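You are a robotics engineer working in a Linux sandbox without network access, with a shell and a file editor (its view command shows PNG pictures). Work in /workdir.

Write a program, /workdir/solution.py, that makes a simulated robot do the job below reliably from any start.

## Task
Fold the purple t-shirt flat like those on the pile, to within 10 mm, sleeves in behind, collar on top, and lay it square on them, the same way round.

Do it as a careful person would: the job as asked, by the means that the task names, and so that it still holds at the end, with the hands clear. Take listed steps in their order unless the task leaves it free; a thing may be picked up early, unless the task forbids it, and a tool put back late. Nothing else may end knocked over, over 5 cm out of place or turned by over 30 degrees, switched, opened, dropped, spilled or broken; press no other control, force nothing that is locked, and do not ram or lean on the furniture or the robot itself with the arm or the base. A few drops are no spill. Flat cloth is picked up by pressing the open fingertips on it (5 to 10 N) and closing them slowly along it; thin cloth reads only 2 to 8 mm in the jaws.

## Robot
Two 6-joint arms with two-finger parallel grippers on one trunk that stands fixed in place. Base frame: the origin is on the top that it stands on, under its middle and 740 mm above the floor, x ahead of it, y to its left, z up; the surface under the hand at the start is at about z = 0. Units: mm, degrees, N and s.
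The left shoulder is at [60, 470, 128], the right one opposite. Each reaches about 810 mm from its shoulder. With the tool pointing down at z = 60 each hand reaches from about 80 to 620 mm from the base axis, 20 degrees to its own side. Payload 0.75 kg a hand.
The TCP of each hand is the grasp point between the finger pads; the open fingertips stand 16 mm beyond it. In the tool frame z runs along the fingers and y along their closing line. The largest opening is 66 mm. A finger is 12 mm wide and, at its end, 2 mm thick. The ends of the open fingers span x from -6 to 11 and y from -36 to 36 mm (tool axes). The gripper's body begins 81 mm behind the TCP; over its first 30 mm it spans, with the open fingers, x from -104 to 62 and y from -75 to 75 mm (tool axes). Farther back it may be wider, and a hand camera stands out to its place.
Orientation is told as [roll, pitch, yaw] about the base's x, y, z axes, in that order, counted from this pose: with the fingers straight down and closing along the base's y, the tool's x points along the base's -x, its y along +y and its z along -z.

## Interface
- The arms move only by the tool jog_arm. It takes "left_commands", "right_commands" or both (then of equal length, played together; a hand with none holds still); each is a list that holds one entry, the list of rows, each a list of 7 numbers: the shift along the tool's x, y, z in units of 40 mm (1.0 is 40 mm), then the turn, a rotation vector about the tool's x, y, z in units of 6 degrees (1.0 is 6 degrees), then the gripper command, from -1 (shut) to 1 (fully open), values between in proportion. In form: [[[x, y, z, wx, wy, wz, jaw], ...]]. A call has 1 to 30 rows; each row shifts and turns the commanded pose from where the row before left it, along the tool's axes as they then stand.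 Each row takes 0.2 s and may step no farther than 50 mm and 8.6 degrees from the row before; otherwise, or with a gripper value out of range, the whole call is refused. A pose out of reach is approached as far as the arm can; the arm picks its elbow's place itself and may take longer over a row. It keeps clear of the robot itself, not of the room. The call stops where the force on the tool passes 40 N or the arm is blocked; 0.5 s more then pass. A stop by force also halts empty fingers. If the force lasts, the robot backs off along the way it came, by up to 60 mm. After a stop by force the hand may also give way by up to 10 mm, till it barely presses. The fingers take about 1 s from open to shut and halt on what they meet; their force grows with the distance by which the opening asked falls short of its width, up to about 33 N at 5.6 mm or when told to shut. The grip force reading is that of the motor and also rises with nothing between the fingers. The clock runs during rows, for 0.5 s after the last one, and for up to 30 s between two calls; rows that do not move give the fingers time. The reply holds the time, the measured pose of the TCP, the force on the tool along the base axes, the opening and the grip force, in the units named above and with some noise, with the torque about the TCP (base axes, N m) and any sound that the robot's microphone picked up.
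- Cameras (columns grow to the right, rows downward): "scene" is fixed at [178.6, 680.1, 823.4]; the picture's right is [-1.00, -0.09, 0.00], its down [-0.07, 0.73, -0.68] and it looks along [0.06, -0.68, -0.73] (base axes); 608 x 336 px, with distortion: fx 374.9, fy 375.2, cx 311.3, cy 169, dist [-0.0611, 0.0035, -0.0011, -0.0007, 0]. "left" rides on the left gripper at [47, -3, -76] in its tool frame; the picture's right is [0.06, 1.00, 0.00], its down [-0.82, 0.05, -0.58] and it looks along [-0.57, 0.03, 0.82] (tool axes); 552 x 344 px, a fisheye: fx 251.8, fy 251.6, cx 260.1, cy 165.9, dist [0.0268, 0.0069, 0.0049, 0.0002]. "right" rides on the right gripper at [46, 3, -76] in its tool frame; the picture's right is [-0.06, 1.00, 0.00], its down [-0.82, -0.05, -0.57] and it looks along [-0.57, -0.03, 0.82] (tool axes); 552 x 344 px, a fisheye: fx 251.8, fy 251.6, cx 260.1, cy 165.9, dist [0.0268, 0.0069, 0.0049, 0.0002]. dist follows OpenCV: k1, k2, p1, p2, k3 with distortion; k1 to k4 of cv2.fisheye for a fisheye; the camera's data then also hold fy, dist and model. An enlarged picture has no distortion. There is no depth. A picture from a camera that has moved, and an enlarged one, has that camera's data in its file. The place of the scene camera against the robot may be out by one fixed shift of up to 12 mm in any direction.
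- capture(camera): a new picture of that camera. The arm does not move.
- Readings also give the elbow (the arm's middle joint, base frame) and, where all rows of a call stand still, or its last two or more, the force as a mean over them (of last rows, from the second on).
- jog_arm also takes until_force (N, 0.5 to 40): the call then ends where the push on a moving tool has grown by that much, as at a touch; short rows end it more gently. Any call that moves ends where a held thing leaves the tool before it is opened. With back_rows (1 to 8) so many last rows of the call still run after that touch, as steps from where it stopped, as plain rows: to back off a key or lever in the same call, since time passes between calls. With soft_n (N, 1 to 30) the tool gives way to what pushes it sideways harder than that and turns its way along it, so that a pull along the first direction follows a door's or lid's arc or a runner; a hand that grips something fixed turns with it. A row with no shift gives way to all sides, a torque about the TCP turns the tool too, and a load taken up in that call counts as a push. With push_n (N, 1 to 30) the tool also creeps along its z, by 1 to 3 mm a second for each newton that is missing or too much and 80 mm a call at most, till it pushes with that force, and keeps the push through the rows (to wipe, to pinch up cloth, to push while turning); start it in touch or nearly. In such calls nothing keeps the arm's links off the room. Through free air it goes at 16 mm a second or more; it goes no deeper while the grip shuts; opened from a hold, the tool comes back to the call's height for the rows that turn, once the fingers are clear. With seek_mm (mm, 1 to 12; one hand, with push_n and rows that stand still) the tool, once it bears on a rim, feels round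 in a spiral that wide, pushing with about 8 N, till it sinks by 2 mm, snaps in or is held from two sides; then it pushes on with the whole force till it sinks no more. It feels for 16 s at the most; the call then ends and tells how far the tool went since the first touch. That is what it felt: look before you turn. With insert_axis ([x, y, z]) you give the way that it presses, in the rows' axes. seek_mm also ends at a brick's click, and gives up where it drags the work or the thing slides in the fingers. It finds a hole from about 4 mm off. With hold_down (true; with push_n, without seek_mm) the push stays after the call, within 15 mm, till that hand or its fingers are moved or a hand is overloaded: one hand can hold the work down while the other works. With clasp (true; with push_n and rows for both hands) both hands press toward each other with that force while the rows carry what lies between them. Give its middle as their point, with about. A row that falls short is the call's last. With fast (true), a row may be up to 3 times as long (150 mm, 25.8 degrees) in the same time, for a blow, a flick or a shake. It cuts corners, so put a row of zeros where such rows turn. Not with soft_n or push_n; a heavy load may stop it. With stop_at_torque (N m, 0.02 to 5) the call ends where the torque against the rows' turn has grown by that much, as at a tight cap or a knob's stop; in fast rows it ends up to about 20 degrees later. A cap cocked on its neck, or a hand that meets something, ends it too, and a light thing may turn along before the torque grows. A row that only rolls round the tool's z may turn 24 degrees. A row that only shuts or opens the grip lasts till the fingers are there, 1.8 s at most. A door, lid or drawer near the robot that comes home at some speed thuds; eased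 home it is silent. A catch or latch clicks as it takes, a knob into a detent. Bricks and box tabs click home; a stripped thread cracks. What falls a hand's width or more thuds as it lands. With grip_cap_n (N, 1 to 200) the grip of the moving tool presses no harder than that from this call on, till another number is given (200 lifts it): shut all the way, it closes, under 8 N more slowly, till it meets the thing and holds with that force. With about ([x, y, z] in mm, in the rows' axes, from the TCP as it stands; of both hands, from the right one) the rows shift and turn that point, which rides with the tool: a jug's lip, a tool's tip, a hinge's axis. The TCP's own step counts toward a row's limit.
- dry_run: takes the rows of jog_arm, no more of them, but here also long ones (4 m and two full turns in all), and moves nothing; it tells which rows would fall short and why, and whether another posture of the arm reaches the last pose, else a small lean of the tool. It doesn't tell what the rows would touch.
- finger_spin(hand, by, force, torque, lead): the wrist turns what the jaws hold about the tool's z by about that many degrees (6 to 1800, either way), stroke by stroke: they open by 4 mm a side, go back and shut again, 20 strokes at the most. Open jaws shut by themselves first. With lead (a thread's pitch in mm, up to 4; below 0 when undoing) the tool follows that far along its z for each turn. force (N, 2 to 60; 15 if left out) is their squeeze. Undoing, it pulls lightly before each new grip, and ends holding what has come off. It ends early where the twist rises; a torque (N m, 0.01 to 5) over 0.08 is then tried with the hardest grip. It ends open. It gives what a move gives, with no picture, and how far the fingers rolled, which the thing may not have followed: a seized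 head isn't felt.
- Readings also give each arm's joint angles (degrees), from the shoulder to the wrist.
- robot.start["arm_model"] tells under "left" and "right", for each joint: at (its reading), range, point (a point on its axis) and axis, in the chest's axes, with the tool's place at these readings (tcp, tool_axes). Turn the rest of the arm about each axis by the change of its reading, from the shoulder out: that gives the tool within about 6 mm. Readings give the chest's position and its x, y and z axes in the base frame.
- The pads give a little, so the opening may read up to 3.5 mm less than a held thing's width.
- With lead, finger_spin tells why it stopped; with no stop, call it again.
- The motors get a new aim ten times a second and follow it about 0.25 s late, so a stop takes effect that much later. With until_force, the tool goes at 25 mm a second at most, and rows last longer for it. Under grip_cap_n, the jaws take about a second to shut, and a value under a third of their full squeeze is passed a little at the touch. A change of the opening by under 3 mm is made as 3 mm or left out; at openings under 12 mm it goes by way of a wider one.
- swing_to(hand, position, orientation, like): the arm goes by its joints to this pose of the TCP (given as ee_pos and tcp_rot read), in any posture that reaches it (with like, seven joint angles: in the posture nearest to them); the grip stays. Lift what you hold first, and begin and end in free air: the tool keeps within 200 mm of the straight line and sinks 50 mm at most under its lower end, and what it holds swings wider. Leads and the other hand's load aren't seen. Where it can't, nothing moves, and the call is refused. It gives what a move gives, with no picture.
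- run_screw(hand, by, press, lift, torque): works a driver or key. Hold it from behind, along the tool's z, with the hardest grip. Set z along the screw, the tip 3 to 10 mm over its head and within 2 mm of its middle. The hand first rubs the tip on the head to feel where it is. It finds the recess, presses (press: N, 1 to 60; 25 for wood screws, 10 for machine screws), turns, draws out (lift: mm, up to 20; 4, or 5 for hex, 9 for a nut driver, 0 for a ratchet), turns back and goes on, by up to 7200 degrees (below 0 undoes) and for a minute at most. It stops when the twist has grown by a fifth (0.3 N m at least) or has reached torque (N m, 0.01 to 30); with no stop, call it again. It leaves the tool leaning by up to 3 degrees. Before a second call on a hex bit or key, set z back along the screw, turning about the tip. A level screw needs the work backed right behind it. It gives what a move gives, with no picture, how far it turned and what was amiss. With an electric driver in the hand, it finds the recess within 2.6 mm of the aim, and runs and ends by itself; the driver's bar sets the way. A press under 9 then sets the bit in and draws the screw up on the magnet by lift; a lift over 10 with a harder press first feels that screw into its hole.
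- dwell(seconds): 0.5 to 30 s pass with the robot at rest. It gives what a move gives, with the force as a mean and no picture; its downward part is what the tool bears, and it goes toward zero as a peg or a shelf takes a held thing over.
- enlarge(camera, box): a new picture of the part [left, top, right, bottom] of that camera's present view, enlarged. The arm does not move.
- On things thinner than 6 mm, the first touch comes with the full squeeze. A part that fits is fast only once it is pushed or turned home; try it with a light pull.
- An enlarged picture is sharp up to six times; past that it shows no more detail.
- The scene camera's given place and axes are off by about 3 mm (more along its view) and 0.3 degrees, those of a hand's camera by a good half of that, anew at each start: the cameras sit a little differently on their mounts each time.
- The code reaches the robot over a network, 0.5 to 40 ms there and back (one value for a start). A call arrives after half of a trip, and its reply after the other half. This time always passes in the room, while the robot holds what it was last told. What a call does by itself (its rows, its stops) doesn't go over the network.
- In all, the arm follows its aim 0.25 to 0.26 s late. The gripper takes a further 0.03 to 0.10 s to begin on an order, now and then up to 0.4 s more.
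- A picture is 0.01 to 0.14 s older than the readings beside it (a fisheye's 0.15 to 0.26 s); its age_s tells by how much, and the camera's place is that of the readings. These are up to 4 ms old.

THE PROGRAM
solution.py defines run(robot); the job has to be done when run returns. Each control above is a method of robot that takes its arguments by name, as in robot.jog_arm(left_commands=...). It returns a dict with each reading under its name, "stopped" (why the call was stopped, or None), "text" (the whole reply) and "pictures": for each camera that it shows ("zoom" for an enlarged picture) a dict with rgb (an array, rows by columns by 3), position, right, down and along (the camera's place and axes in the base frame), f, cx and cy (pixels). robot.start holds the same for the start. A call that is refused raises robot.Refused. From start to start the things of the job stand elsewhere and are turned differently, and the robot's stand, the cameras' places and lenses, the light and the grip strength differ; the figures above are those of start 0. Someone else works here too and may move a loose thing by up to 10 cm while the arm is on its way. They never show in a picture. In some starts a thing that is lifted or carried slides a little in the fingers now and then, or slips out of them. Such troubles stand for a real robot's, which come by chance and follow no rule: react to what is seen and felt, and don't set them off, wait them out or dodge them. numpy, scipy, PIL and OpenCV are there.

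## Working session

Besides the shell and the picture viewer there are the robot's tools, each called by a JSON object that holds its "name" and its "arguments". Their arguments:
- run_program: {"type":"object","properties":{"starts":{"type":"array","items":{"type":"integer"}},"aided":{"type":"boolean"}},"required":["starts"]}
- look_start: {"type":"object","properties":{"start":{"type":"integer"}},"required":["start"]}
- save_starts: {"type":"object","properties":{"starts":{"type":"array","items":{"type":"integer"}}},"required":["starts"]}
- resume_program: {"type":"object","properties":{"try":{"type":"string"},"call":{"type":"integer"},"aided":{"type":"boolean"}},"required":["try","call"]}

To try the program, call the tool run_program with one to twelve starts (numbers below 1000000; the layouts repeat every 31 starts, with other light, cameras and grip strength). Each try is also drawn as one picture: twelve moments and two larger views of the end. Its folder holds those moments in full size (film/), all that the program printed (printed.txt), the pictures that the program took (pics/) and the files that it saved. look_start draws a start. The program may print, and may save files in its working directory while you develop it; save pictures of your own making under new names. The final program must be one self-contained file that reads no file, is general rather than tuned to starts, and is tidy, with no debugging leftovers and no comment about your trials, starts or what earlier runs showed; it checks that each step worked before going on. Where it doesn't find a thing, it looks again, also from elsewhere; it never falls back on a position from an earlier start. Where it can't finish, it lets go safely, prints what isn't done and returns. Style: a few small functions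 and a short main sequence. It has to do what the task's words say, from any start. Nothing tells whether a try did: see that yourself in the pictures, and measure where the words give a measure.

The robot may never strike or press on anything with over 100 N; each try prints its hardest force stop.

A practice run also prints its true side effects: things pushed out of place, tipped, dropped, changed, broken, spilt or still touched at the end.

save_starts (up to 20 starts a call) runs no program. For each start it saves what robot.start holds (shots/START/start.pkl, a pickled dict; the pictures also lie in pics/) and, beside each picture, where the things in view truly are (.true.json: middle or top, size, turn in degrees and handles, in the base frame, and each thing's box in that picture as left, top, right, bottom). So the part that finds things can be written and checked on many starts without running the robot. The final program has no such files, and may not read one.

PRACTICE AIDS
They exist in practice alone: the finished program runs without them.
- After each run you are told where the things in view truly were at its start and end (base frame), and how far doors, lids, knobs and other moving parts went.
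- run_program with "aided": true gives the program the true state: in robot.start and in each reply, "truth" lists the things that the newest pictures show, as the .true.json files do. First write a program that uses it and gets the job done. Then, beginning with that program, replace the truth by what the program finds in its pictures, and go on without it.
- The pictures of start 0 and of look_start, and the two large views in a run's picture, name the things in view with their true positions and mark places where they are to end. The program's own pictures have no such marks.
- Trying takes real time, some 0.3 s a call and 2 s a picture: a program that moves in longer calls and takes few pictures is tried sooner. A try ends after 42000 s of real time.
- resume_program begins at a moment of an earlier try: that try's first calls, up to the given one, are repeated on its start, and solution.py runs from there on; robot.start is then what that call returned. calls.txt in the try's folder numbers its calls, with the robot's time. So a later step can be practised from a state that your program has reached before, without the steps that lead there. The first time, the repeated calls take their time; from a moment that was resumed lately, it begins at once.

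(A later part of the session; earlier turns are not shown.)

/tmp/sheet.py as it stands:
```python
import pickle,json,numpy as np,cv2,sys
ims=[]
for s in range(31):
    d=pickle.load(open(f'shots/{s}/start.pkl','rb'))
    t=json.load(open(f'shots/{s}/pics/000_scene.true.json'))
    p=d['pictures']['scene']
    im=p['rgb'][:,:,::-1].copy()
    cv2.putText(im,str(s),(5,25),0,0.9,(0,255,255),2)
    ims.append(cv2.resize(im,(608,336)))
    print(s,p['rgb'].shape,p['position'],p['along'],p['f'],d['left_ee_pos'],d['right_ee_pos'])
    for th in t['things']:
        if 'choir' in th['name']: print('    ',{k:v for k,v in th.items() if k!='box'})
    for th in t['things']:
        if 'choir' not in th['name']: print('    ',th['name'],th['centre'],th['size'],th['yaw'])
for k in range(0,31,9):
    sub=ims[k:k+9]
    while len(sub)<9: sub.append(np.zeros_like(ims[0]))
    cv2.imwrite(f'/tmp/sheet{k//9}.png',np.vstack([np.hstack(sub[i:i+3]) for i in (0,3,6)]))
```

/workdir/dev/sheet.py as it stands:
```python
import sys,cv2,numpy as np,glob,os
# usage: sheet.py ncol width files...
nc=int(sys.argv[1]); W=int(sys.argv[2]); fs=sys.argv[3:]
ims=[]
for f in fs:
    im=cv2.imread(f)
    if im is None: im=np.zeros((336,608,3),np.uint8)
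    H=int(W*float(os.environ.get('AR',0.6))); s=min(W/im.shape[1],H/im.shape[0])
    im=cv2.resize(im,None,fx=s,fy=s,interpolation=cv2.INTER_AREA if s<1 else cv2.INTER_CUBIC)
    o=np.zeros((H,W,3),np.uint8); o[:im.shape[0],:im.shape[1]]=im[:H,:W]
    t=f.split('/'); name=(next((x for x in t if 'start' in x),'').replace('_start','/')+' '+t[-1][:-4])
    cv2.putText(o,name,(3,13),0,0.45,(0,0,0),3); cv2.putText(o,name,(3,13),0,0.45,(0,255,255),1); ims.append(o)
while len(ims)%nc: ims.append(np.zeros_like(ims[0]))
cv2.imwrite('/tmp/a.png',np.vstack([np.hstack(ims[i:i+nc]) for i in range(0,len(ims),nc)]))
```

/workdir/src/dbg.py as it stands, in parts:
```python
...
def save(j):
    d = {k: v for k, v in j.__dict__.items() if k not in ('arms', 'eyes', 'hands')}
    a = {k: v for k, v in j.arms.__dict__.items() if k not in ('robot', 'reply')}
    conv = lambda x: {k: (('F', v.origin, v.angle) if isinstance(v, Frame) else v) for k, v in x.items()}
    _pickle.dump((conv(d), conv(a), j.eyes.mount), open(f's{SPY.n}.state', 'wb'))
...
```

```bash
cd /workdir; cat src/job10.py
```

```text
# ---------------------------------------------------------------- the job

ROPE_LAID = np.array([[255, 0], [150, 280], [-150, 280], [-255, 0]])
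ROPE_X = 345
PRINT = np.array([[0, -18], [-38, -75.5], [38, -73.5]])
PATIENCE = 36000


def rectangle(points, angle):
    """The frame at the middle of the points' bounding box along `angle`, and that box's size."""
    local = Frame(np.zeros(2), angle).local(points)
    low, high = np.percentile(local, [0.3, 99.7], axis=0)
    return Frame(Frame(np.zeros(2), angle).world((low + high) / 2), angle), high - low + CELL


def print_frame(marks):
    """The frame of a folded shirt whose print has these marks."""
    own, seen = ((points - points.mean(0)) @ [1, 1j] for points in (PRINT, marks[:, :2]))
    angle = 90 + np.angle(np.vdot(own, seen), deg=True)
    return Frame(Frame(marks[:, :2].mean(0), angle).world(-PRINT.mean(0)), angle)


def abreast(way):
    """Both hands' paths from waypoints of x, y and z of their middle, the bearing to the left one and their distance."""
    rows = spaced(way)
    return {h: np.column_stack([rows[:, :2] + SIDE[h] * rows[:, 4:] / 2 * toward(rows[:, 3]), rows[:, 2], rows[:, 3] - way[0][3]])
            for h in HANDS}


def waypoint(frame, v, z, width):
    """Hands abreast across a garment's frame, whichever way it points."""
    return np.array([*frame.world([0, v]), z, 90 + wrap(frame.angle, 180), width])


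def lifted(grips, height):
    """The waypoint of hands that hold these two points at that height."""
    span = grips["left"] - grips["right"]
    return np.array([*(grips["left"] - span / 2), height, bearing(span), norm(span)])


class Job:
    def __init__(self, robot):
        self.arms = Arms(robot)
        self.eyes, self.hands = Eyes(self.arms), Hands(self.arms)
        self.began = time.time()

    def spent(self):
        """The share of the time for the job that is gone."""
        return (time.time() - self.began) / PATIENCE

    # ------------------------------------------------------------ looking

    def find_pile(self):
        pictures = []
        for hand in HANDS:
            half = grid(np.linspace(0, 520, 7), SIDE[hand] * np.linspace(0, 460, 6))
            pictures += self.eyes.cover(hand, at_height(half, 0), (450, 620))
        note = self.eyes.chart(pictures, (-300, -600), (700, 600), 50).note()
        if note is None:
            raise Trouble("the pile is not in view")
        marks = self.eyes.calibrate(np.append(note, 50))
        self.arms.pile, self.arms.pile_top = print_frame(marks), marks[:, 2].mean() + 3
        print("pile", self.arms.pile, marks[:, 2], SPY.thing("folded"))  # DBG

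    def pile_pictures(self, leans):
        """Pictures of each edge of the pile's top, from above it and, with a lean, from across the pile."""
        pile, height, views = self.arms.pile, self.arms.pile_top + 10, []
        hand = "right" if pile.origin[1] < 0 else "left"
        for out, along in (([0, 115], [95, 0]), ([95, 0], [0, 115]), ([0, -115], [95, 0]), ([-95, 0], [0, 115])):
            for lean in leans:
                points = pile.world(grid([0.2 - lean, 0.2, 1, 1.3], [-1.1, -0.5, 0, 0.5, 1.1]) @ [out, along])
                place = pile.world(np.multiply(out, 1 - 3 * lean))
                views.append(self.eyes.view_from(hand, at_height(points, height), np.append(place, height + 300)))
        pictures = self.eyes.take(hand, views)
        _pickle.dump([(p.hand, p.joints, p.rgb) for p in pictures], open(f"p{SPY.charts + 1:02d}.pkl", "wb"))  # DBG
        return pictures

    def find_pile_again(self):
        """Takes the pile's present place from its print, looking more widely if that is not where it was."""
        arms = self.arms
        for _ in range(3):
            marks = self.eyes.find_print(self.pile_pictures([1]), np.append(arms.pile.world(PRINT[0]), arms.pile_top - 3))
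            if marks is not None:
                arms.pile = print_frame(marks)
                print("pile", self.arms.pile, marks[:, 2], SPY.thing("folded"))  # DBG
                return
            around = at_height(arms.pile.world(grid(*[np.linspace(-170, 170, 5)] * 2)), arms.pile_top)
            pictures = self.eyes.cover("right", around, (380, 550))
            note = self.eyes.chart(pictures, arms.pile.origin - 200, arms.pile.origin + 200, arms.pile_top).note()
            if note is not None:
                arms.pile = Frame(Frame(note, arms.pile.angle).world(-PRINT[0]), arms.pile.angle)
        raise Trouble("the print on the pile is not in view")

    def site(self, outline, x, y, angle):
        """The frame at x, y or farther left in which that outline lies clear of the pile."""
        frames = [Frame(np.array([x, left], float), angle) for left in range(y, 300, 5)]
        return min(frames, key=lambda frame: self.arms.over_pile(frame.world(trace(outline, 10)[0]), 20).sum())

    def choose_bench(self):
        self.bench, self.rope_site = self.site(PATTERN, 505, 95, 160), self.site(ROPE_LAID, 445, 145, 180)
        corners = self.arms.pile.world(FOLDED / 2 * grid((-1, 1), (-1, 1)))
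        self.rope_start = max(-20, (corners[:, 1] + 45 - np.maximum(0, 260 - corners[:, 0])).max())
        print("bench", self.bench, self.rope_site, self.rope_start)  # DBG

    def look(self, points, name="", height=3, before=None):
        """The shirt, looked for round `points` and from there on as far as it goes."""
        pictures = []
        for _ in range(3):
            pictures += self.eyes.cover("left", at_height(points, 0), (430, 600), most=3)
            chart = self.eyes.chart(pictures, (-100, -350), (720, 800), height)
            shirt = Shirt(chart, before)
            points = shirt.edge + 16 * toward(shirt.normals)
            points = points[(chart.at(chart.seen, points) == 0) & ~self.arms.over_pile(points, 60)]
            if len(points) < 3:
                break
        show(chart, name, lines=[shirt.place(OUTLINE)])  # DBG
        print("shirt", len(pictures), shirt.place([0, 0]), "angle %.0f shear %.0f" % (shirt.course([0, 0], [0, 425]), shear(shirt)), "area", shirt.area, "neck %.2f sh %.2f %.2f hem %.2f sides %.2f %.2f all %.2f" % (shirt.fit(NECK), shirt.fit(SHOULDERS, -1), shirt.fit(SHOULDERS, 1), shirt.fit(HEM), shirt.fit(SIDES, -1), shirt.fit(SIDES, 1), shirt.fits.mean()), "sleeves %.2f %.2f" % (shirt.fit(SLEEVES, -1), shirt.fit(SLEEVES, 1)), shirt.face_up())  # DBG
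        save(self)  # DBG
        return shirt

    def look_bench(self, name="", before=None):
        return self.look(self.bench.world(grid(np.linspace(-230, 230, 7), np.linspace(-20, 450, 6))), name, before=before)

    def look_round(self, name):
        return self.look(grid(np.linspace(130, 570, 6), self.rope_start + np.linspace(-40, 600, 7)), name)

    # ------------------------------------------------------------ unfolding

    def tip(self, shirt, score, inset=22):
        """A pinch just inside the point of the edge with the best score, and the bearing from it inward."""
        end = shirt.edge[np.argmax(score)]
        inward = bearing(shirt.points[norm(shirt.points - end) < 45].mean(0) - end)
        return end + inset * toward(inward), inward

    def drag_out(self, hand, grip, line, length, travel, height, level=0):
        """One hand hangs the shirt from one point and lowers it sideways, so that it trails on the table."""
        start = [ROPE_X, self.rope_start]
        self.rope_end = np.add(start, [0, travel])
        lift = [*self.arms.pile.origin, 400] if level else [*grip, 170]
        way = [[*grip, level], lift, [*start, length + 80], [*start, length + 20], [*self.rope_end, max(height, length + 20 - travel)],
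               [*self.rope_end, height]]
        self.hands.carry({hand: Move(grip, line, spaced(at_height(np.array(way), 0)), 44 if level else 60, False, 2, level=level)})

    def loosen(self, shirt):
        """Draws the heap out, so that a corner trails behind."""
        self.drag_out("left", *self.tip(shirt, shirt.edge @ toward(70 + 50 * self.steps.count("loosen")), 35), 400, 510, 25)
        return self.let_trail()

    def let_trail(self):
        self.hands.release(90)
        shirt = self.look_round("loosen")
        shirt.drawn_from = self.rope_end
        return shirt

    def stretch(self, start, hang, widest):
        """Both hands go from the waypoint `start` to `hang`, and apart till the cloth is taut; gives their distance."""
        width = min(start[4], widest)
        self.hands.follow(abreast([start, start + [0, 0, 120, 0, 0], [*hang[:4], width]]))
        while width < widest:
            way = [[*hang[:4], w] for w in (width, min(width + 30, widest))]
            self.hands.follow(abreast(way), step=12)
            width, reached = way[1][4], norm(self.arms.tip("left") - self.arms.tip("right"))
            print("stretch", width, reached)  # DBG
            if reached < width - 13:
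                return reached + 8
        return width

    def lay(self, start, hang, widest, frame, way, stroke, lean=0):
        """Both hands hang up what they hold, stretch it and lay it down along the frame's (v, z) waypoints."""
        width = self.stretch(start, hang, widest)
        snap("hang", "scene")  # DBG
        direction = frame.angle + 180 * (way[-1][0] < way[0][0])
        self.hands.follow(abreast([[*hang[:4], width]] + [waypoint(frame, v, z, width) for v, z in way]), 42, -lean * toward(direction))
        snap("laid", "scene")  # DBG
        self.hands.release(direction, stroke)

    def first_corner(self, shirt):
        """Scores for the points of the edge: the best is the one to hang the shirt by."""
        edge = shirt.edge
        if shirt.drawn_from is not None:
            return norm(edge - shirt.drawn_from)
        if self.shows_shoulders(shirt):
            return -norm(edge - shirt.place([-247 if shirt.face_up() else 247, 322]))
        if self.steps[-2:-1] == ["lay_by_corners"] and not shirt.face_up():
            apex = edge[edge[:, 0].argmin()]
            return -edge @ [1, 0.6] - 1000 * (norm(edge - apex) > 110)
        bluntness = cKDTree(shirt.points).query_ball_point(edge, 50, return_length=True)
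        return (-0.6 if shirt.face_up() else 0.3) * edge[:, 1] - bluntness

    def lay_by_corners(self, shirt):
        """Hangs the shirt by a corner, takes the corner that trails as well and lays out what hangs between them."""
        grip, inward = self.tip(shirt, self.first_corner(shirt))
        self.drag_out("left", grip, inward + 90, 505, 425, 125)
        around = grid(ROPE_X + np.linspace(-110, 110, 4), self.rope_start + np.linspace(0, 260, 4))
        pictures = self.eyes.cover("right", at_height(around, 0), (330, 520), most=3)
        rope = Shirt(self.eyes.chart(pictures, (100, -200), (600, 480), 5))
        show(rope.chart, "rope")  # DBG
        grip, inward = self.tip(rope, norm(rope.edge - self.rope_end), 18)
        if norm(grip - SHOULDER["right"][:2]) > 700:
            return self.let_trail()
        start, hang = lifted({"left": self.rope_end, "right": grip}, 50), waypoint(self.rope_site, 245, 340, 480)
        self.hands.pinch({"right": Move(grip, inward + 90, abreast([start, hang])["right"], opening=60, anchored=False, slack=2)})
        self.lay(start, hang, 520, self.rope_site, ((300, 300), (45, 55), (20, 12)), 0)
        return self.look_round("corners")

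    def pair(self, shirt, points):
        """These two points, at u < 0 and u > 0, for the two hands; None if the shirt would end face up that way."""
        collar_near = points[1][1] > points[0][1]
        if (shirt.face_up() or shirt.fits.mean() > 0.8) and shirt.face_up() == collar_near:
            return None
        return dict(zip(HANDS, points[::-1] if collar_near else points))

    def shows_shoulders(self, shirt):
        return shirt.fit(NECK) > 0.45 and shirt.fit(SHOULDERS) > 0.55 and shirt.area > 60000 or shirt.fits.mean() > 0.65

    def shoulder_grips(self, shirt, u):
        distance, near = shirt.tree.query(shirt.place([[-u, 443 - 0.4 * u], [u, 443 - 0.4 * u]]))
        if self.shows_shoulders(shirt) and distance.max() < 45:
            return self.pair(shirt, shirt.edge[near] - 30 * toward(shirt.course([0, 300], [0, 425])))

    def hem_grips(self, shirt):
        if shirt.fit(HEM) > 0.6 and min(shirt.fit(SIDES, s) for s in (-1, 1)) > 0.5 and shirt.area > 70000:
            hem = OUTLINE[HEM & shirt.fits, 0]
            return self.pair(shirt, shirt.place([[hem.min() + 10, 28], [hem.max() - 10, 28]]))

    def take(self, grips, line, hang, slack):
        start = lifted(grips, 0)
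        paths = abreast([start, hang])
        self.hands.pinch({h: Move(grips[h], line, paths[h], slack=slack) for h in HANDS})
        return start

    def grip_width(self):
        return (165, 135, 105)[self.laid % 3]

    def lay_by_shoulders(self, shirt):
        u = self.grip_width()
        end, self.laid = 408 - 0.4 * u, self.laid + 1
        hang = waypoint(Frame(self.bench.world([0, -42]), self.bench.angle + 5), 0, end + 90, 2 * u)
        start = self.take(self.shoulder_grips(shirt, u), shirt.course([0, 300], [0, 425]), hang, 0.7)
        way = ((-30, end + 17), (45, end - 25), (130, end - 80), (200, end - 147), (end - 55, 95), (end - 13, 40), (end, 12))
        self.lay(start, hang, 2 * u + 40, self.bench, way, 15)
        return self.smooth(self.look_bench("shoulders"))

    def smooth(self, shirt):
        """Strokes the shoulders outward."""
        if shirt.face_up() or shirt.area < 120000 or not self.shows_shoulders(shirt):
            return shirt
        for side in (-1, 1):
            edge = shirt.edge[shirt.tree.query(shirt.place([side * 105, 401]))[1]]
            out = toward(shirt.course([0, 0], [0, 425]) - 20 * side)
            self.hands.slide("left", edge - 15 * out, edge + 7 * out)
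        return self.look_bench("smooth")

    def lay_by_hem(self, shirt):
        hang = waypoint(self.bench, 320, 495, 290)
        start = self.take(self.hem_grips(shirt), shirt.course([0, 100], [0, 0]), hang, 0.5)
        self.lay(start, hang, start[4] + 14, self.bench, ((470, 455), (53, 55), (28, 12)), 25)
        return self.look_bench("hem")

    def is_flat(self, shirt):
        ease = max(0, self.laid - 1)
        body = min(shirt.fit(HEM), shirt.fit(NECK | SHOULDERS), shirt.fit(SIDES, -1), shirt.fit(SIDES, 1))
        sleeves = min(shirt.fit(SLEEVES, side) for side in (-1, 1))
        askew = abs(wrap(shirt.course([0, 0], [0, 425]) - self.bench.angle))
        return (body > 0.7 and sleeves >= 0.75 - 0.38 * ease and shirt.area > 137000 - 2000 * ease and not shirt.face_up()
                and askew < 14 and abs(shear(shirt)) < 5 + ease and norm(shirt.place([0, 0]) - self.bench.origin) < 55)

    def next_step(self, shirt):
        if shirt.drawn_from is None:
            if self.shoulder_grips(shirt, self.grip_width()) and self.steps[-3:] != ["lay_by_shoulders"] * 3:
                return self.lay_by_shoulders
            if self.hem_grips(shirt) and not {"lay_by_hem", "lay_by_shoulders"} & set(self.steps[-2:]):
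                return self.lay_by_hem
            stuck = self.steps[-4:] == ["lay_by_corners"] * 4 and not self.shows_shoulders(shirt)
            if stuck or shirt.area < (42000 if self.steps else 70000):
                return self.loosen
        return self.lay_by_corners

    def unfold(self, shirt):
        self.steps, self.laid = [], 0
        while not self.is_flat(shirt):
            if len(self.steps) >= 24 or self.spent() > 1.06:
                raise Trouble("the shirt did not come flat")
            step = self.next_step(shirt)
            self.steps.append(step.__name__)
            clock(V['minutes'])  # DBG
            try:
                shirt = step(shirt)
            except (Trouble, self.arms.robot.Refused) as trouble:
                print("TROUBLE", trouble)
                self.recover()
                shirt = self.find_shirt()
        return shirt

    def recover(self):
        """Lays down what is held, clear of the pile, lets go and raises both hands."""
        arms = self.arms
        arms.queue, arms.holding = [], set()
        carrying = [h for h in HANDS if arms.opening[h] == 0 and arms.holds(h) and arms.tip(h)[2] > 70][:1]
        for hand in sorted(HANDS, key=carrying.count):
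            try:
                if hand in carrying:
                    tip, y = arms.tip(hand), self.rope_start + 60
                    height = max(tip[2], 480 * (tip[1] < y))
                    self.hands.follow({hand: spaced([[*tip, 0], [*tip[:2], height, 0], [ROPE_X, y, height, 0], [ROPE_X, y + 250 * (hand == "left"), 50, 0]])})
                arms.plan({hand: [self.hands.shifted(hand, arms.aim(hand), [0, 0, 12])]}, {hand: OPEN}, rows=3)
                arms.plan({hand: [self.hands.shifted(hand, arms.aim(hand), [0, 30 * SIDE[hand], max(5, 200 - arms.tip(hand)[2])])]})
                arms.plan({hand: arms.others_away({})[hand]})
                arms.play()
            except (Trouble, arms.robot.Refused) as trouble:
                print("TROUBLE 2", trouble)

    # ------------------------------------------------------------ folding

    def arc(self, grip, target, line, top, end, **how):
        """The move that turns the cloth at `grip` over to `target`, rising by `top` of a half circle."""
        part, way, span = np.linspace(0, 1, 7)[1:], toward(bearing(target - grip)), norm(target - grip)
        xy = grip + way * span * (0.5 * part + 0.25 - 0.25 * np.cos(np.pi * part))[:, None]
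        return Move(grip, line, at_height(at_height(xy, top * span / 2 * np.sin(np.pi * part) + end * part), 0), lean=-28 * way, **how)

    def flip(self, moves, stroke):
        self.hands.carry(moves)
        self.hands.release(bearing(moves["left"].path[-1, :2] - moves["left"].grip), stroke, exact=True)

    def seen_again(self, shirt, name):
        shirt = self.look_bench(name, shirt)
        print("profile", [shirt.reach(side, (20, 80, 150, 215, 280, 340, 385)).astype(int).tolist() for side in (-1, 1)])  # DBG
        return shirt

    def fold_sleeve(self, shirt, side):
        mirror = V["mirror"]
        if side > 0:
            mirror += np.clip(mirror - 9 - shirt.reach(-1, range(230, 390, 10)).mean(), -7, 5)
        u = shirt.reach(side, [295])[0] - 26
        grip, target = shirt.place([side * u, 295]), shirt.place([side * (2 * mirror - u), V["sv"]])
        self.flip({"left": self.arc(grip, target, shirt.course([0, 295], [side * 100, 295]), 0.8, 19, opening=40)}, 5)
        return self.seen_again(shirt, "sleeve")

    def fold_corner(self, shirt, side):
        across, along = shirt.course([0, 20], [side * 100, 20]), shirt.course([0, 0], [0, 100])
        grip = self.tip(shirt, shirt.edge @ (toward(across) - 0.8 * toward(along)), 30)[0]
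        target = shirt.place([side * (2 * V["corner"] - 136), 20])
        self.flip({"left": self.arc(grip, target, across, 1, 21 + 4 * side, opening=46)}, 6)
        return self.seen_again(shirt, "corner")

    def fold_half(self, shirt):
        left, right = shirt.covered(np.arange(-130, 131), [25])[[-1, 0], 0]
        middle = (shirt.reach(1, range(320, 390, 10)) - shirt.reach(-1, range(320, 390, 10))).mean() / 2
        neck = shirt.covered([0], np.arange(300, 470))[-1, 1]
        half, moves = max(34, (left - right) / 2 - 20), {}
        for hand in HANDS:
            u = (left + right) / 2 + SIDE[hand] * half
            hem = shirt.covered([u], np.arange(-30, 100))[0, 1]
            grip, target = shirt.place([[u, hem + 30], [middle + SIDE[hand] * 1.08 * half, neck - hem - 30 + V["hem"]]])
            moves[hand] = self.arc(grip, target, shirt.course([0, 100], [0, 0]), 0.85, 29, opening=44, slack=0.5, level=2)
        print("half", left, right, middle, neck, hem)  # DBG
        self.flip(moves, 8)
        return self.look(shirt.place(grid([-130, 0, 130], [170, 320, 470])), "half", 12, shirt)

    def transfer(self, shirt):
        """Both hands take the folded shirt by its fold and lay it on the pile, which turns it face up."""
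        frame, size = rectangle(shirt.points, shirt.course([0, 215], [0, 425]))
        local = frame.local(shirt.points)
        low, high = np.percentile(local[local[:, 1] < 45 - size[1] / 2, 0], [1, 99])
        frame, width = Frame(frame.world([(low + high) / 2, 0]), frame.angle), high - low - V["margin"]
        fold = np.mean([local[abs(local[:, 0] - (low + high + side * width) / 2) < 8, 1].min() for side in (-1, 1)]) + V["deep"]
        print("package", frame, size, low, high)  # DBG
        pile, top = self.arms.pile, self.arms.pile_top
        way = np.array([(139, 228), (132, 201), (84, 171), (19, 125), (-34, 72), (-64, 36), (-79, 19)])
        way = way + (V["deep"] - 30) * np.array([(0, -1), (0, -1), (0.3, -1), (0.6, -0.7), (0.9, -0.4), (1, 0), (1, 0)])
        starts = grid([-width / 2], range(60, 140))
        far = starts[norm(at_height(pile.world(starts), top + 215) - SHOULDER["left"]) < 803, 1].max(initial=60)
        way = [waypoint(pile, min(v, far), top + z, width + 6) for v, z in way]
        paths = abreast([waypoint(frame, fold, 0, width), waypoint(frame, -35, 148, width), waypoint(frame, 0, way[0][2], width), way[0]])
        self.hands.carry({h: Move(frame.world([SIDE[h] * width / 2, fold]), frame.angle + 180, paths[h], opening=V["open"], slack=0.5,
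                                  level=V["level"], slant=V["slant"]) for h in HANDS}, V["step"])
        print("above", far, {h: (self.arms.tip(h) - forward(h, self.arms.aim(h))[0]).round() for h in HANDS})  # DBG
        snap("hang", *HANDS); peek([*pile.origin, 160])  # DBG
        self.hands.follow(abreast(way), lean=V["lean"] * toward(pile.angle))
        print("laid", {h: (self.arms.tip(h) - forward(h, self.arms.aim(h))[0]).round() for h in HANDS})  # DBG
        self.hands.release(pile.angle + 180, 12, exact=True)

    def retry(self, step, shirt, *what):
        for _ in range(3):
            try:
                return step(shirt, *what)
            except Missed as trouble:
                print("TROUBLE", trouble)
                self.recover()
                shirt = self.look_bench("missed", shirt)
        raise Trouble("the cloth could not be pinched")

    def fold(self, shirt):
        for side in (-1, 1):
            for step in (self.fold_sleeve, self.fold_corner):
                shirt = self.retry(step, shirt, side)
            if shirt.reach(side, range(40, 390, 10)).max() > 125:
                raise Trouble("a side did not stay folded")
        shirt = self.retry(self.fold_half, shirt)
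        self.find_pile_again()
        save(self)  # DBG
        self.retry(self.transfer, shirt)

    # ------------------------------------------------------------ checking

    def inspect(self):
        """The errors of the shirt on the pile by name, each as a share of what is allowed."""
        pile, top = self.arms.pile, self.arms.pile_top
        pictures = self.pile_pictures([0, 1])
        foot, body = (pile.local(self.eyes.section(pictures, pile.origin, top + z)) for z in (2, 13))
        marks = self.eyes.find_print(pictures, np.append(pile.origin, top + 22))
        show(self.eyes.chart(pictures, pile.origin - 220, pile.origin + 220, top + 14), "end", lines=[pile.world(FOLDED / 2 * [[1, 1], [1, -1], [-1, -1], [-1, 1]])])  # DBG
        save(self)  # DBG
        if marks is None or len(body) < 3000 or marks[:, 2].mean() < top + 6:
            print("JUDGE no print", len(body))  # DBG
            return {"front": np.inf}
        chest, ways = print_frame(marks), np.array([[-1, 1, 0], [0, 0, -1]])
        foot_edges, body_edges = (foot @ ways).max(0), (body @ ways).max(0)
        left, right, near = np.where(foot_edges > FOLDED @ abs(ways) / 2 + 2, foot_edges, body_edges + 2)
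        collar, far = pile.local(chest.world([0, 101]))
        fill = ConvexHull(body).volume / np.prod(np.ptp(body, axis=0))
        print("JUDGE foot", foot_edges, "body", body_edges, "far %.0f collar %.0f turn %.1f fill %.3f" % (far, collar, wrap(chest.angle - pile.angle), fill), "z", marks[:, 2] - top)  # DBG
        return {"width": abs(left + right - FOLDED[0]) / 7, "length": abs(near + far - FOLDED[1]) / 8,
                "place": max(abs(left - right), abs(near - far)) / 18, "squareness": (1 - fill) / 0.11,
                "height": (marks[:, 2].mean() - top) / 35, "collar": abs(collar + (left - right) / 2) / 20,
                "turn": abs(wrap(chest.angle - pile.angle)) / 8}

    def take_back(self, place):
        """The right hand takes the shirt off the pile by that place and draws it out on the table."""
        pile, (*place, level) = self.arms.pile, place
        self.drag_out("right", pile.world(place), pile.angle, 480, 230 - self.rope_start, 60, self.arms.pile_top + level)
        return self.let_trail()

    def find_shirt(self):
        """The shirt on the table; it is fetched from the pile if the table shows too little of it."""
        for place in ([50, 55, 18], [50, 50, 8], [0, 0, 2], [-50, 40, 2], [50, -60, 2], [-50, -60, 2], [0, 70, 2]):
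            for step, what in ((self.look_round, "heap"), (self.take_back, place)):
                try:
                    shirt = step(what)
                    if shirt.area > 18000:
                        return shirt
                except (Trouble, self.arms.robot.Refused) as trouble:
                    print("TROUBLE", trouble)
                    self.recover()
        raise Trouble("the shirt was not found")


def shear(shirt):
    return wrap(shirt.course([0, 0], [0, 425]) - shirt.course([-100, 220], [100, 220]) - 90)


V = dict(minutes=600, mirror=84, sv=278, corner=64, hem=-2, margin=50, deep=28, step=48, open=56, level=2, slant=35, lean=35)
```

{"name": "resume_program", "arguments": {"try": "025_start12", "call": 469, "aided": true}}

```text
start 12: the program ran to its end; ended at 954 s after 42 calls; force stops 0; side effects: none; picture: runs/026_start12/film.png
truly, at the start (base frame, mm): purple choir t-shirt middle [107.0, 166.0, 30.0], its own corners (two of the hem, then the upper outer ends) [[80.0, 190.0, 2.0], [111.0, 240.0, 2.0], [79.0, 213.0, 23.0], [139.0, 153.0, 1.0]], the middle of its top edge [163.0, 211.0, 3.0], 21% lying open; music book middle [557.0, -403.0, 24.0], turned -1.0 degrees; music book middle [558.0, -403.0, 8.0], turned -1.0 degrees; folded purple t-shirt middle [257.0, -259.0, 52.0], turned -67.0 degrees; folded purple t-shirt middle [256.0, -263.0, 31.0], turned -66.0 degrees; folded purple t-shirt middle [264.0, -264.0, 10.0], turned -69.0 degrees; stock box middle [630.0, 500.0, 28.0], turned -95.0 degrees
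truly, at the end (base frame, mm): purple choir t-shirt middle [327.0, 195.0, 20.0], its own corners (two of the hem, then the upper outer ends) [[345.0, 71.0, 2.0], [294.0, 89.0, 2.0], [286.0, 177.0, 28.0], [384.0, 222.0, 1.0]], the middle of its top edge [364.0, 216.0, 30.0], 33% lying open; folded purple t-shirt middle [257.0, -259.0, 52.0], turned -67.0 degrees; folded purple t-shirt middle [256.0, -263.0, 31.0], turned -66.0 degrees; folded purple t-shirt middle [264.0, -264.0, 10.0], turned -69.0 degrees; music book middle [557.0, -403.0, 24.0], turned -1.0 degrees; music book middle [558.0, -403.0, 8.0], turned -1.0 degrees
```

```bash
cd /workdir; cat runs/026_start12/log.txt | cut -c1-260; ls runs/026_start12 runs/026_start12/pics | head -80
```

```text
Sun Jan  3 00:47:56 2027
{'minutes': 600, 'mirror': 84, 'sv': 278, 'corner': 64, 'hem': -2, 'margin': 50, 'deep': 28, 'step': 48, 'open': 56, 'level': 2, 'slant': 35, 'lean': 35}
package Frame(origin=array([187.1, 212.2]), angle=np.float64(160.4201642299776)) [171.2 206.3] -80.78233197901527 85.08808409364687
touch 121 {'left': (array([273., 243.]), 340, array([ 362., -146.,  292.,   42.]), array([ -57.,   32.,   50.,  -37.,   42., -154.])), 'right': (array([234., 134.]), 340, array([ 409., -258.,  292.,   42.]), array([24.,  6., 68., 15., 99., 95.]))}
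#1 touch<pinch<carry<transfer t=885.1 dt=7.2 real=4 | l p=[341, 332, 196] F=[-4, 1, -2] gap=58.4 | r p=[298, 18, 197] F=[0, 0, 2] gap=59.8
#2 touch<pinch<carry<transfer t=888.1 dt=3.0 real=2 | l p=[310, 226, 62] F=[0, 0, 1] gap=55.6 | r p=[269, 112, 53] F=[-4, -7, 0] gap=56.7
#3 touch<pinch<carry<transfer t=889.6 dt=1.5 real=7 | l p=[309, 230, 24] F=[0, 0, 2] gap=55.6 | r p=[266, 120, 31] F=[-1, -3, 1] gap=56.7
lag {'left': array([-1.1,  0.6, -0.4]), 'right': array([1.3, 1. , 1.7])}
#4 pinch<carry<transfer<retry t=892.3 dt=2.7 real=33 | l p=[296, 236, 10] F=[8, -2, 16] gap=10.8 | r p=[255, 131, 15] F=[3, 1, 8] gap=8.0
   snap pinch left 5
   snap pinch right 6
#7 carry<transfer<retry t=898.1 dt=5.8 real=64 | l p=[355, -143, 304] F=[1, -3, 0] gap=7.7 | r p=[408, -257, 305] F=[-2, 1, -2] gap=7.0
above 139.0 {'left': array([-3.,  1., -0.]), 'right': array([-2.,  5., -1.])}
   snap hang left 8
   snap hang right 9
   snap peek zoom 10
#11 follow<transfer<retry t=900.9 dt=2.8 real=36 | l p=[161, -228, 97] F=[2, -2, 2] gap=7.7 | r p=[203, -351, 99] F=[1, 3, 3] gap=7.0
laid {'left': array([ 7., -1.,  4.]), 'right': array([ 3., -4.,  3.])}
   snap held left 12
   snap held right 13
#14 rise<release<transfer<retry t=903.7 dt=2.8 real=30 | l p=[123, -236, 182] F=[0, -1, 0] gap=29.7 | r p=[174, -361, 216] F=[-1, -1, -1] gap=30.1
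#15 take<pile_pictures<inspect t=908.9 dt=5.2 real=3 | l p=[304, 514, 303] F=[3, 0, 2] gap=29.7 | r p=[403, -171, 381] F=[-4, -2, -4] gap=64.0
#17 take<pile_pictures<inspect t=911.3 dt=2.4 real=1 | r p=[348, -420, 344] F=[3, -1, 2] gap=64.0
#19 take<pile_pictures<inspect t=914.5 dt=3.2 real=2 | r p=[160, -261, 324] F=[0, 0, -2] gap=64.0
#21 take<pile_pictures<inspect t=916.5 dt=2.0 real=1 | r p=[334, -196, 289] F=[-4, -2, -2] gap=64.0
#23 take<pile_pictures<inspect t=923.1 dt=6.6 real=4 | r p=[155, -263, 363] F=[0, 2, 2] gap=64.0
#24 take<pile_pictures<inspect t=925.0 dt=1.9 real=1 | r p=[145, -274, 422] F=[-1, 2, 2] gap=64.0
#26 take<pile_pictures<inspect t=927.0 dt=2.0 real=1 | r p=[239, -189, 289] F=[-1, -3, -2] gap=64.0
#28 take<pile_pictures<inspect t=929.0 dt=2.0 real=1 | r p=[186, -177, 363] F=[0, -4, -3] gap=64.0
#30 take<pile_pictures<inspect t=931.0 dt=2.0 real=1 | r p=[256, -329, 308] F=[1, 2, 2] gap=64.0
== chart 01_end after call 31 {'centre': [242.0, -278.0, 77.0], 'top_z': 100.0, 'own_corners': [[327.0, -208.0, 69.0], [367.0, -301.0, 67.0], [241.0, -219.0, 85.0], [283.0, -315.0, 79.0]], 'lies_open': 0.26, 'neck': [354.0, -252.0, 64.0]}
JUDGE foot [ 86.3 108.9 117.5] body [ 83.3 107.1 117.9] far 96 collar 39 turn -13.3 fill 0.903 z [30.4 30.1 26.9]
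ERRORS {'width': 0.73, 'length': 1.93, 'place': 1.31, 'squareness': 0.88, 'height': 0.83, 'collar': 1.36, 'turn': 1.66}
touch 52 {'right': (array([ 327., -280.]), 23, array([345., 230.,  60.,   0.]), array([ 66.,  56.,  47.,  21.,  20., -62.]))}
#32 touch<pinch<carry<drag_out t=935.2 dt=4.2 real=3 | r p=[328, -283, 136] F=[0, 0, 2] gap=43.0
#33 touch<pinch<carry<drag_out t=936.6 dt=1.4 real=5 | r p=[329, -282, 98] F=[0, 1, 2] gap=43.0
lag {'right': array([ 1.3, -0.7, -0.8])}
#34 pinch<carry<drag_out<take_back t=938.4 dt=1.8 real=19 | r p=[329, -283, 90] F=[1, 2, 3] gap=1.8
   snap pinch right 35
#36 carry<drag_out<take_back t=944.7 dt=6.3 real=43 | r p=[342, 213, 60] F=[0, 1, 2] gap=1.8
   snap held right 37
#38 rise<release<let_trail<take_back t=946.7 dt=2.0 real=15 | r p=[340, 230, 157] F=[5, 10, 0] gap=30.4
#39 take<cover<look<look_round t=951.7 dt=5.0 real=8 | l p=[379, 358, 365] F=[-1, 1, -3] gap=63.7 | r p=[290, -516, 304] F=[2, 0, 2] gap=30.4
#41 take<cover<look<look_round t=953.7 dt=2.0 real=1 | l p=[242, 218, 454] F=[0, 0, -3] gap=63.7
== chart 02_loosen after call 42 {'centre': [327.0, 195.0, 20.0], 'top_z': 80.0, 'own_corners': [[345.0, 71.0, 2.0], [294.0, 89.0, 2.0], [286.0, 177.0, 28.0], [384.0, 222.0, 1.0]], 'lies_open': 0.33, 'neck': [364.0, 216.0, 30.0]}
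shirt 2 [  2.2 104.3] angle 22 shear 3 area 40572.0 neck 0.83 sh 0.17 0.42 hem 0.00 sides 0.00 0.00 all 0.23 sleeves 0.00 0.79 False
END Sun Jan  3 00:52:59 2027
runs/026_start12:
c01_end.pkl
c02_loosen.pkl
calls.txt
film
film.png
log.txt
p01.pkl
pics
printed.txt
s31.state
s42.state
solution.py

runs/026_start12/pics:
520_right.json
520_right.png
525_left.json
525_left.png
526_right.json
526_right.png
528_left.json
528_left.png
529_right.json
529_right.png
530_zoom.json
530_zoom.png
533_left.json
533_left.png
534_right.json
534_right.png
537_right.json
537_right.png
539_right.json
539_right.png
541_right.json
541_right.png
543_right.json
543_right.png
546_right.json
546_right.png
548_right.json
548_right.png
550_right.json
550_right.png
552_right.json
552_right.png
556_right.json
556_right.png
558_right.json
558_right.png
562_left.json
562_left.png
564_left.json
564_left.png
```

View /workdir/runs/026_start12/film.png

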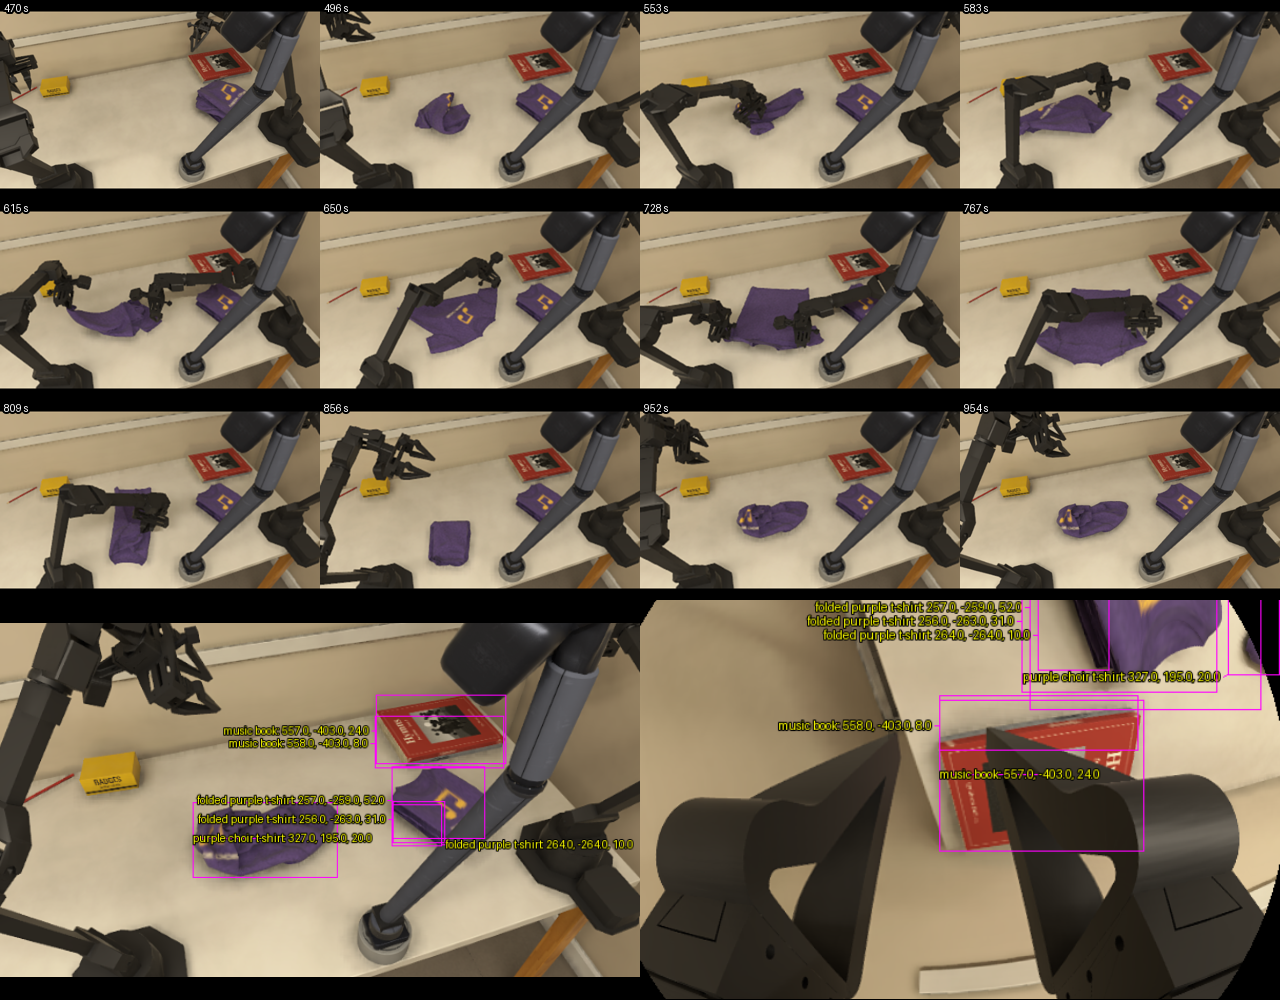

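```bash
cd /workdir; cat dev/hull.py | head -40; cat dev/snaps.py | head -30; python3 - <<'E'
from PIL import Image
import pickle, numpy as np, cv2
d='runs/026_start12/pics/'
names=['525_left','526_right','528_left','529_right','530_zoom','533_left','534_right','537_right','541_right']
ims=[Image.open(d+n+'.png').convert('RGB').resize((552,344)) for n in names]
W=Image.new('RGB',(552*3,344*3))
for i,im in enumerate(ims): W.paste(im,((i%3)*552,(i//3)*344))
W.save('/tmp/a.png')
E
```

```text
import sys,glob,pickle,numpy as np,cv2,sim,re,os
S=sim.load()
def ends(run,starts):
    for s in starts:
        r=run
        if '/' in str(s): r,s=s.split('/')
        d=f'/workdir/runs/{r}_start{s}'
        for f in sorted(glob.glob(d+'/c*_end.pkl')):
            c=pickle.load(open(f,'rb')); k=os.path.basename(f)[1:3]
            class R: start=pickle.load(open(f'/workdir/shots/0/start.pkl','rb'))
            R.start=dict(R.start); j=S.Job(R)
            import json
            for h in S.HANDS:
                J=json.load(open(f'{d}/pics/000_{h}.json' if os.path.exists(f'{d}/pics/000_{h}.json') else f'/workdir/shots/{s}/pics/000_{h}.json'))
                j.eyes.lens[h]={**J,'f':J.get('f',J.get('fx'))}
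            S.restore(j,f"{d}/s{c['call']}.state")
            yield s,k,c,j,[S.Picture(*p) for p in pickle.load(open(f'{d}/p{k}.pkl','rb'))]
if __name__=='__main__':
    ims=[]
    for s,k,c,j,P in ends(sys.argv[1],sys.argv[2:]):
        pile,top=j.arms.pile,j.arms.pile_top; sc=1.3
        px=lambda uv:np.c_[(uv[:,0]+140)*sc,(150-uv[:,1])*sc].round().astype(np.int32)
        row=[]
        for p in P:
            cam=j.eyes.camera(p.hand,p.joints+j.arms.offset[p.hand])[0]; row.append((np.r_[pile.local(cam[:2]),cam[2]]).round().astype(int).tolist())
        print(s,k,'cams',row,'neck',pile.local(np.array(c['truth']['neck'][:2])).round(),c['truth']['neck'][2]-62)
        uu,vv=np.meshgrid(np.arange(280*sc)/sc-140,150-np.arange(300*sc)/sc); W=pile.world(np.stack([uu,vv],-1))
        # stitched by nearest camera
        best=np.full(uu.shape,1e9); im=np.zeros((*uu.shape,3),np.uint8)
        for p in P:
            q=p.joints+j.arms.offset[p.hand]; pix,qu=j.eyes.project(p.hand,q,S.at_height(W.reshape(-1,2),top+12)); cam=j.eyes.camera(p.hand,q)[0]
            dist=np.where(qu>0,S.norm(W.reshape(-1,2)-cam[:2]),1e9).reshape(uu.shape); m=dist<best
            im[m]=cv2.remap(p.rgb,pix.reshape(*uu.shape,2).astype(np.float32),None,cv2.INTER_LINEAR)[m][:,::-1]; best[m]=dist[m]
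        for dz,col in ((-30,(255,255,255)),(0,(0,0,255)),(7,(0,255,255)),(13,(0,255,0)),(22,(255,200,0)),(32,(255,0,255))):
            pts=j.eyes.section(P,pile.origin,top+dz)
            if len(pts)<10: continue
            L=pile.local(pts); print('   dz',dz,'u',np.round([L[:,0].min(),L[:,0].max()]),'v',np.round([L[:,1].min(),L[:,1].max()]),'size',np.round(np.ptp(L,axis=0)+1),'fill %.2f'%(len(L)*4/np.prod(np.ptp(L,axis=0)+1)))
            m=np.zeros(uu.shape,np.uint8); 
            for x in px(L): cv2.circle(m,tuple(x),2,1,-1)
            if dz in (0,13,32): cv2.polylines(im,cv2.findContours(cv2.erode(m,None),cv2.RETR_EXTERNAL,cv2.CHAIN_APPROX_NONE)[0],True,col,1)
"""snaps.py RUN ncol W start:chartregex[:cam[:tag]] ... : snaps taken after that chart"""
import sys,re,glob,os
run,nc,W=sys.argv[1:4]; out=[]
for a in sys.argv[4:]:
    s,pat,cam,tag=(a.split(':')+['.','.'])[:4]; r=run
    if '/' in s: r,s=s.split('/')
    d=f'/workdir/runs/{r}_start{s}'; files=sorted(f for f in glob.glob(d+'/pics/*.png') if '000_' not in f)
    log=open(d+'/log.txt').read(); jogs={int(x) for x in re.findall(r'^#(\d+) ',log,re.M)}
    caps=[n for n in range(1,2000) if n not in jogs]
    for part in log.split('== chart ')[1:]:
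        if re.search(pat,part.split()[0]):
            out+=[files[caps.index(int(n))] for t,c,n in re.findall(r'snap (\w+) (\w+) (\d+)',part) if re.search(cam,c) and re.search(tag,t)]
os.system(f'python /workdir/dev/sheet.py {nc} {W} '+' '.join(out))
```

View /tmp/a.png

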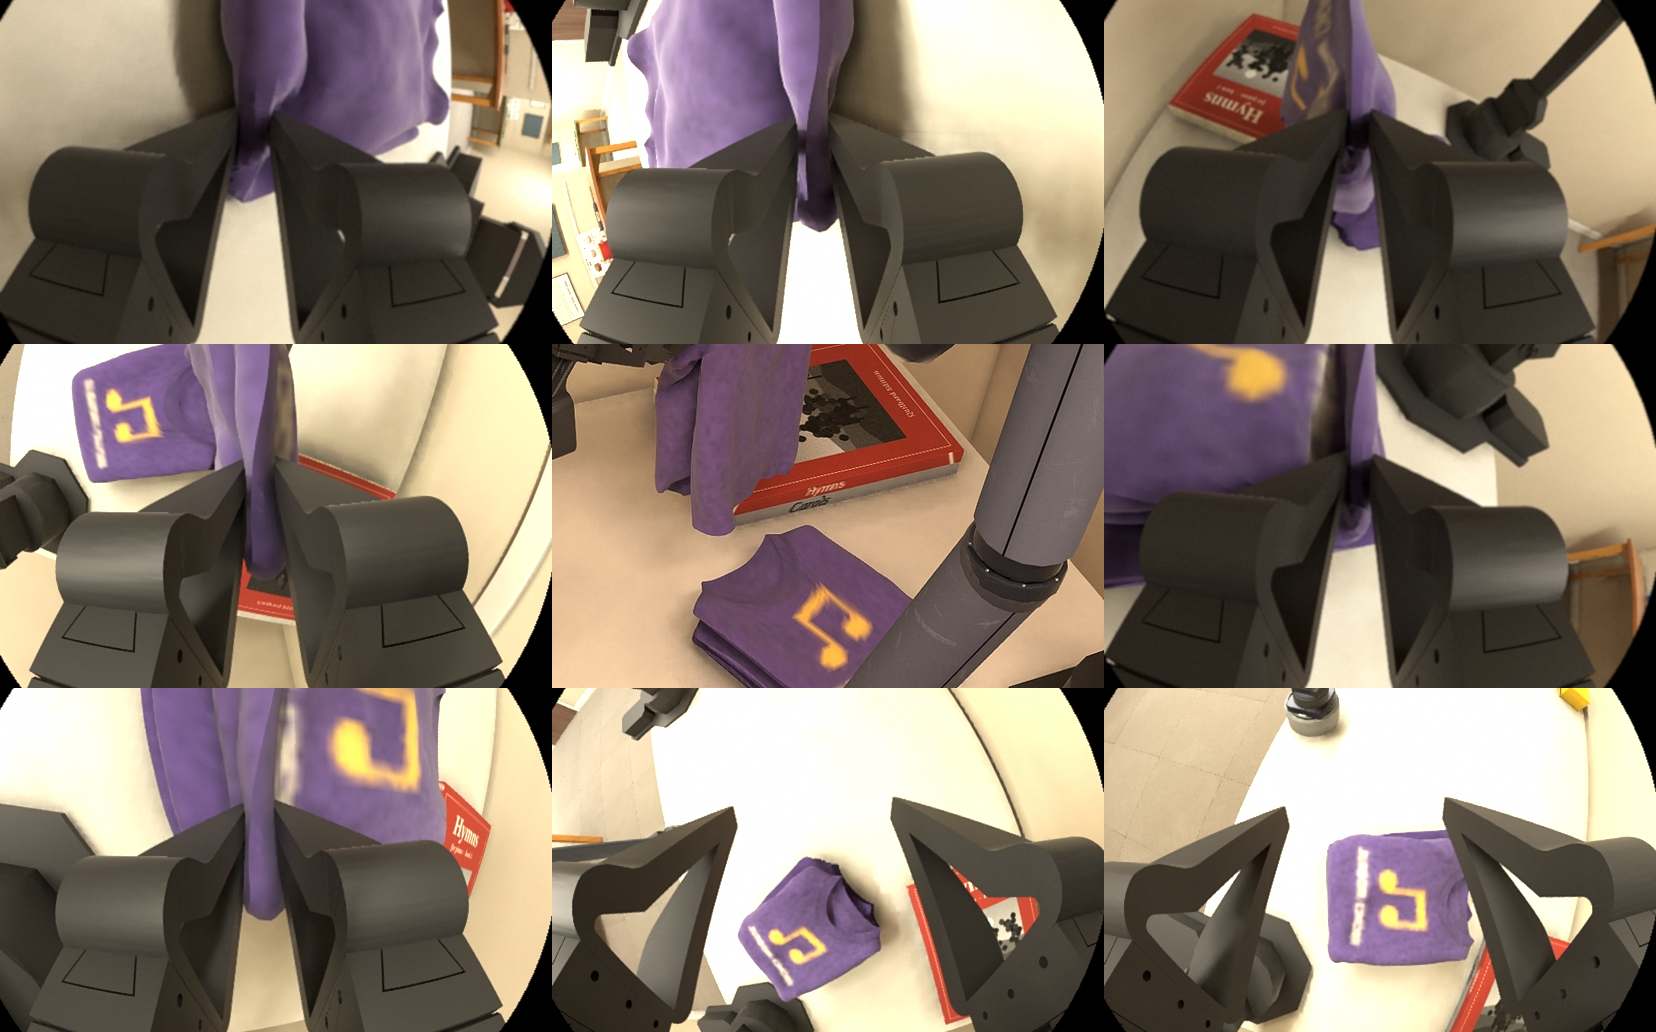

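```bash
cd /workdir/dev; python3 hull.py 026 026/12 025/12 2>&1 | tail -20
```

```text
12 01 cams [[-6, 179, 473], [232, -9, 420], [-22, -105, 416], [-2, 97, 380], [-30, -167, 490], [-71, -10, 376], [-138, -28, 443], [65, -24, 397]] neck [34. 90.] 2.0
   dz -30 u [-90. 103.] v [-118.  105.] size [194. 224.] fill 0.66
   dz 0 u [-87. 109.] v [-117.  102.] size [197. 221.] fill 0.70
   dz 7 u [-85. 108.] v [-117.  102.] size [194. 220.] fill 0.70
   dz 13 u [-83. 107.] v [-118.   97.] size [191. 216.] fill 0.71
   dz 22 u [-80. 106.] v [-119.   91.] size [187. 211.] fill 0.70
   dz 32 u [-73. 100.] v [-116.   85.] size [173. 202.] fill 0.69
12 16 cams [[65, -4, 444], [-23, 210, 405], [-260, 19, 381], [-90, -10, 422], [-19, 125, 402], [15, -215, 420], [3, -88, 436], [220, -1, 412]] neck [63. 97.] 2.0
   dz -30 u [-91. 127.] v [-118.  111.] size [219. 230.] fill 0.61
   dz 0 u [-86. 123.] v [-116.  114.] size [210. 231.] fill 0.67
   dz 7 u [-84. 122.] v [-116.  108.] size [207. 225.] fill 0.67
   dz 13 u [-82. 116.] v [-116.  102.] size [198. 219.] fill 0.68
   dz 22 u [-79. 104.] v [-115.   94.] size [184. 209.] fill 0.67
   dz 32 u [-71.  92.] v [-110.   85.] size [164. 196.] fill 0.64
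```

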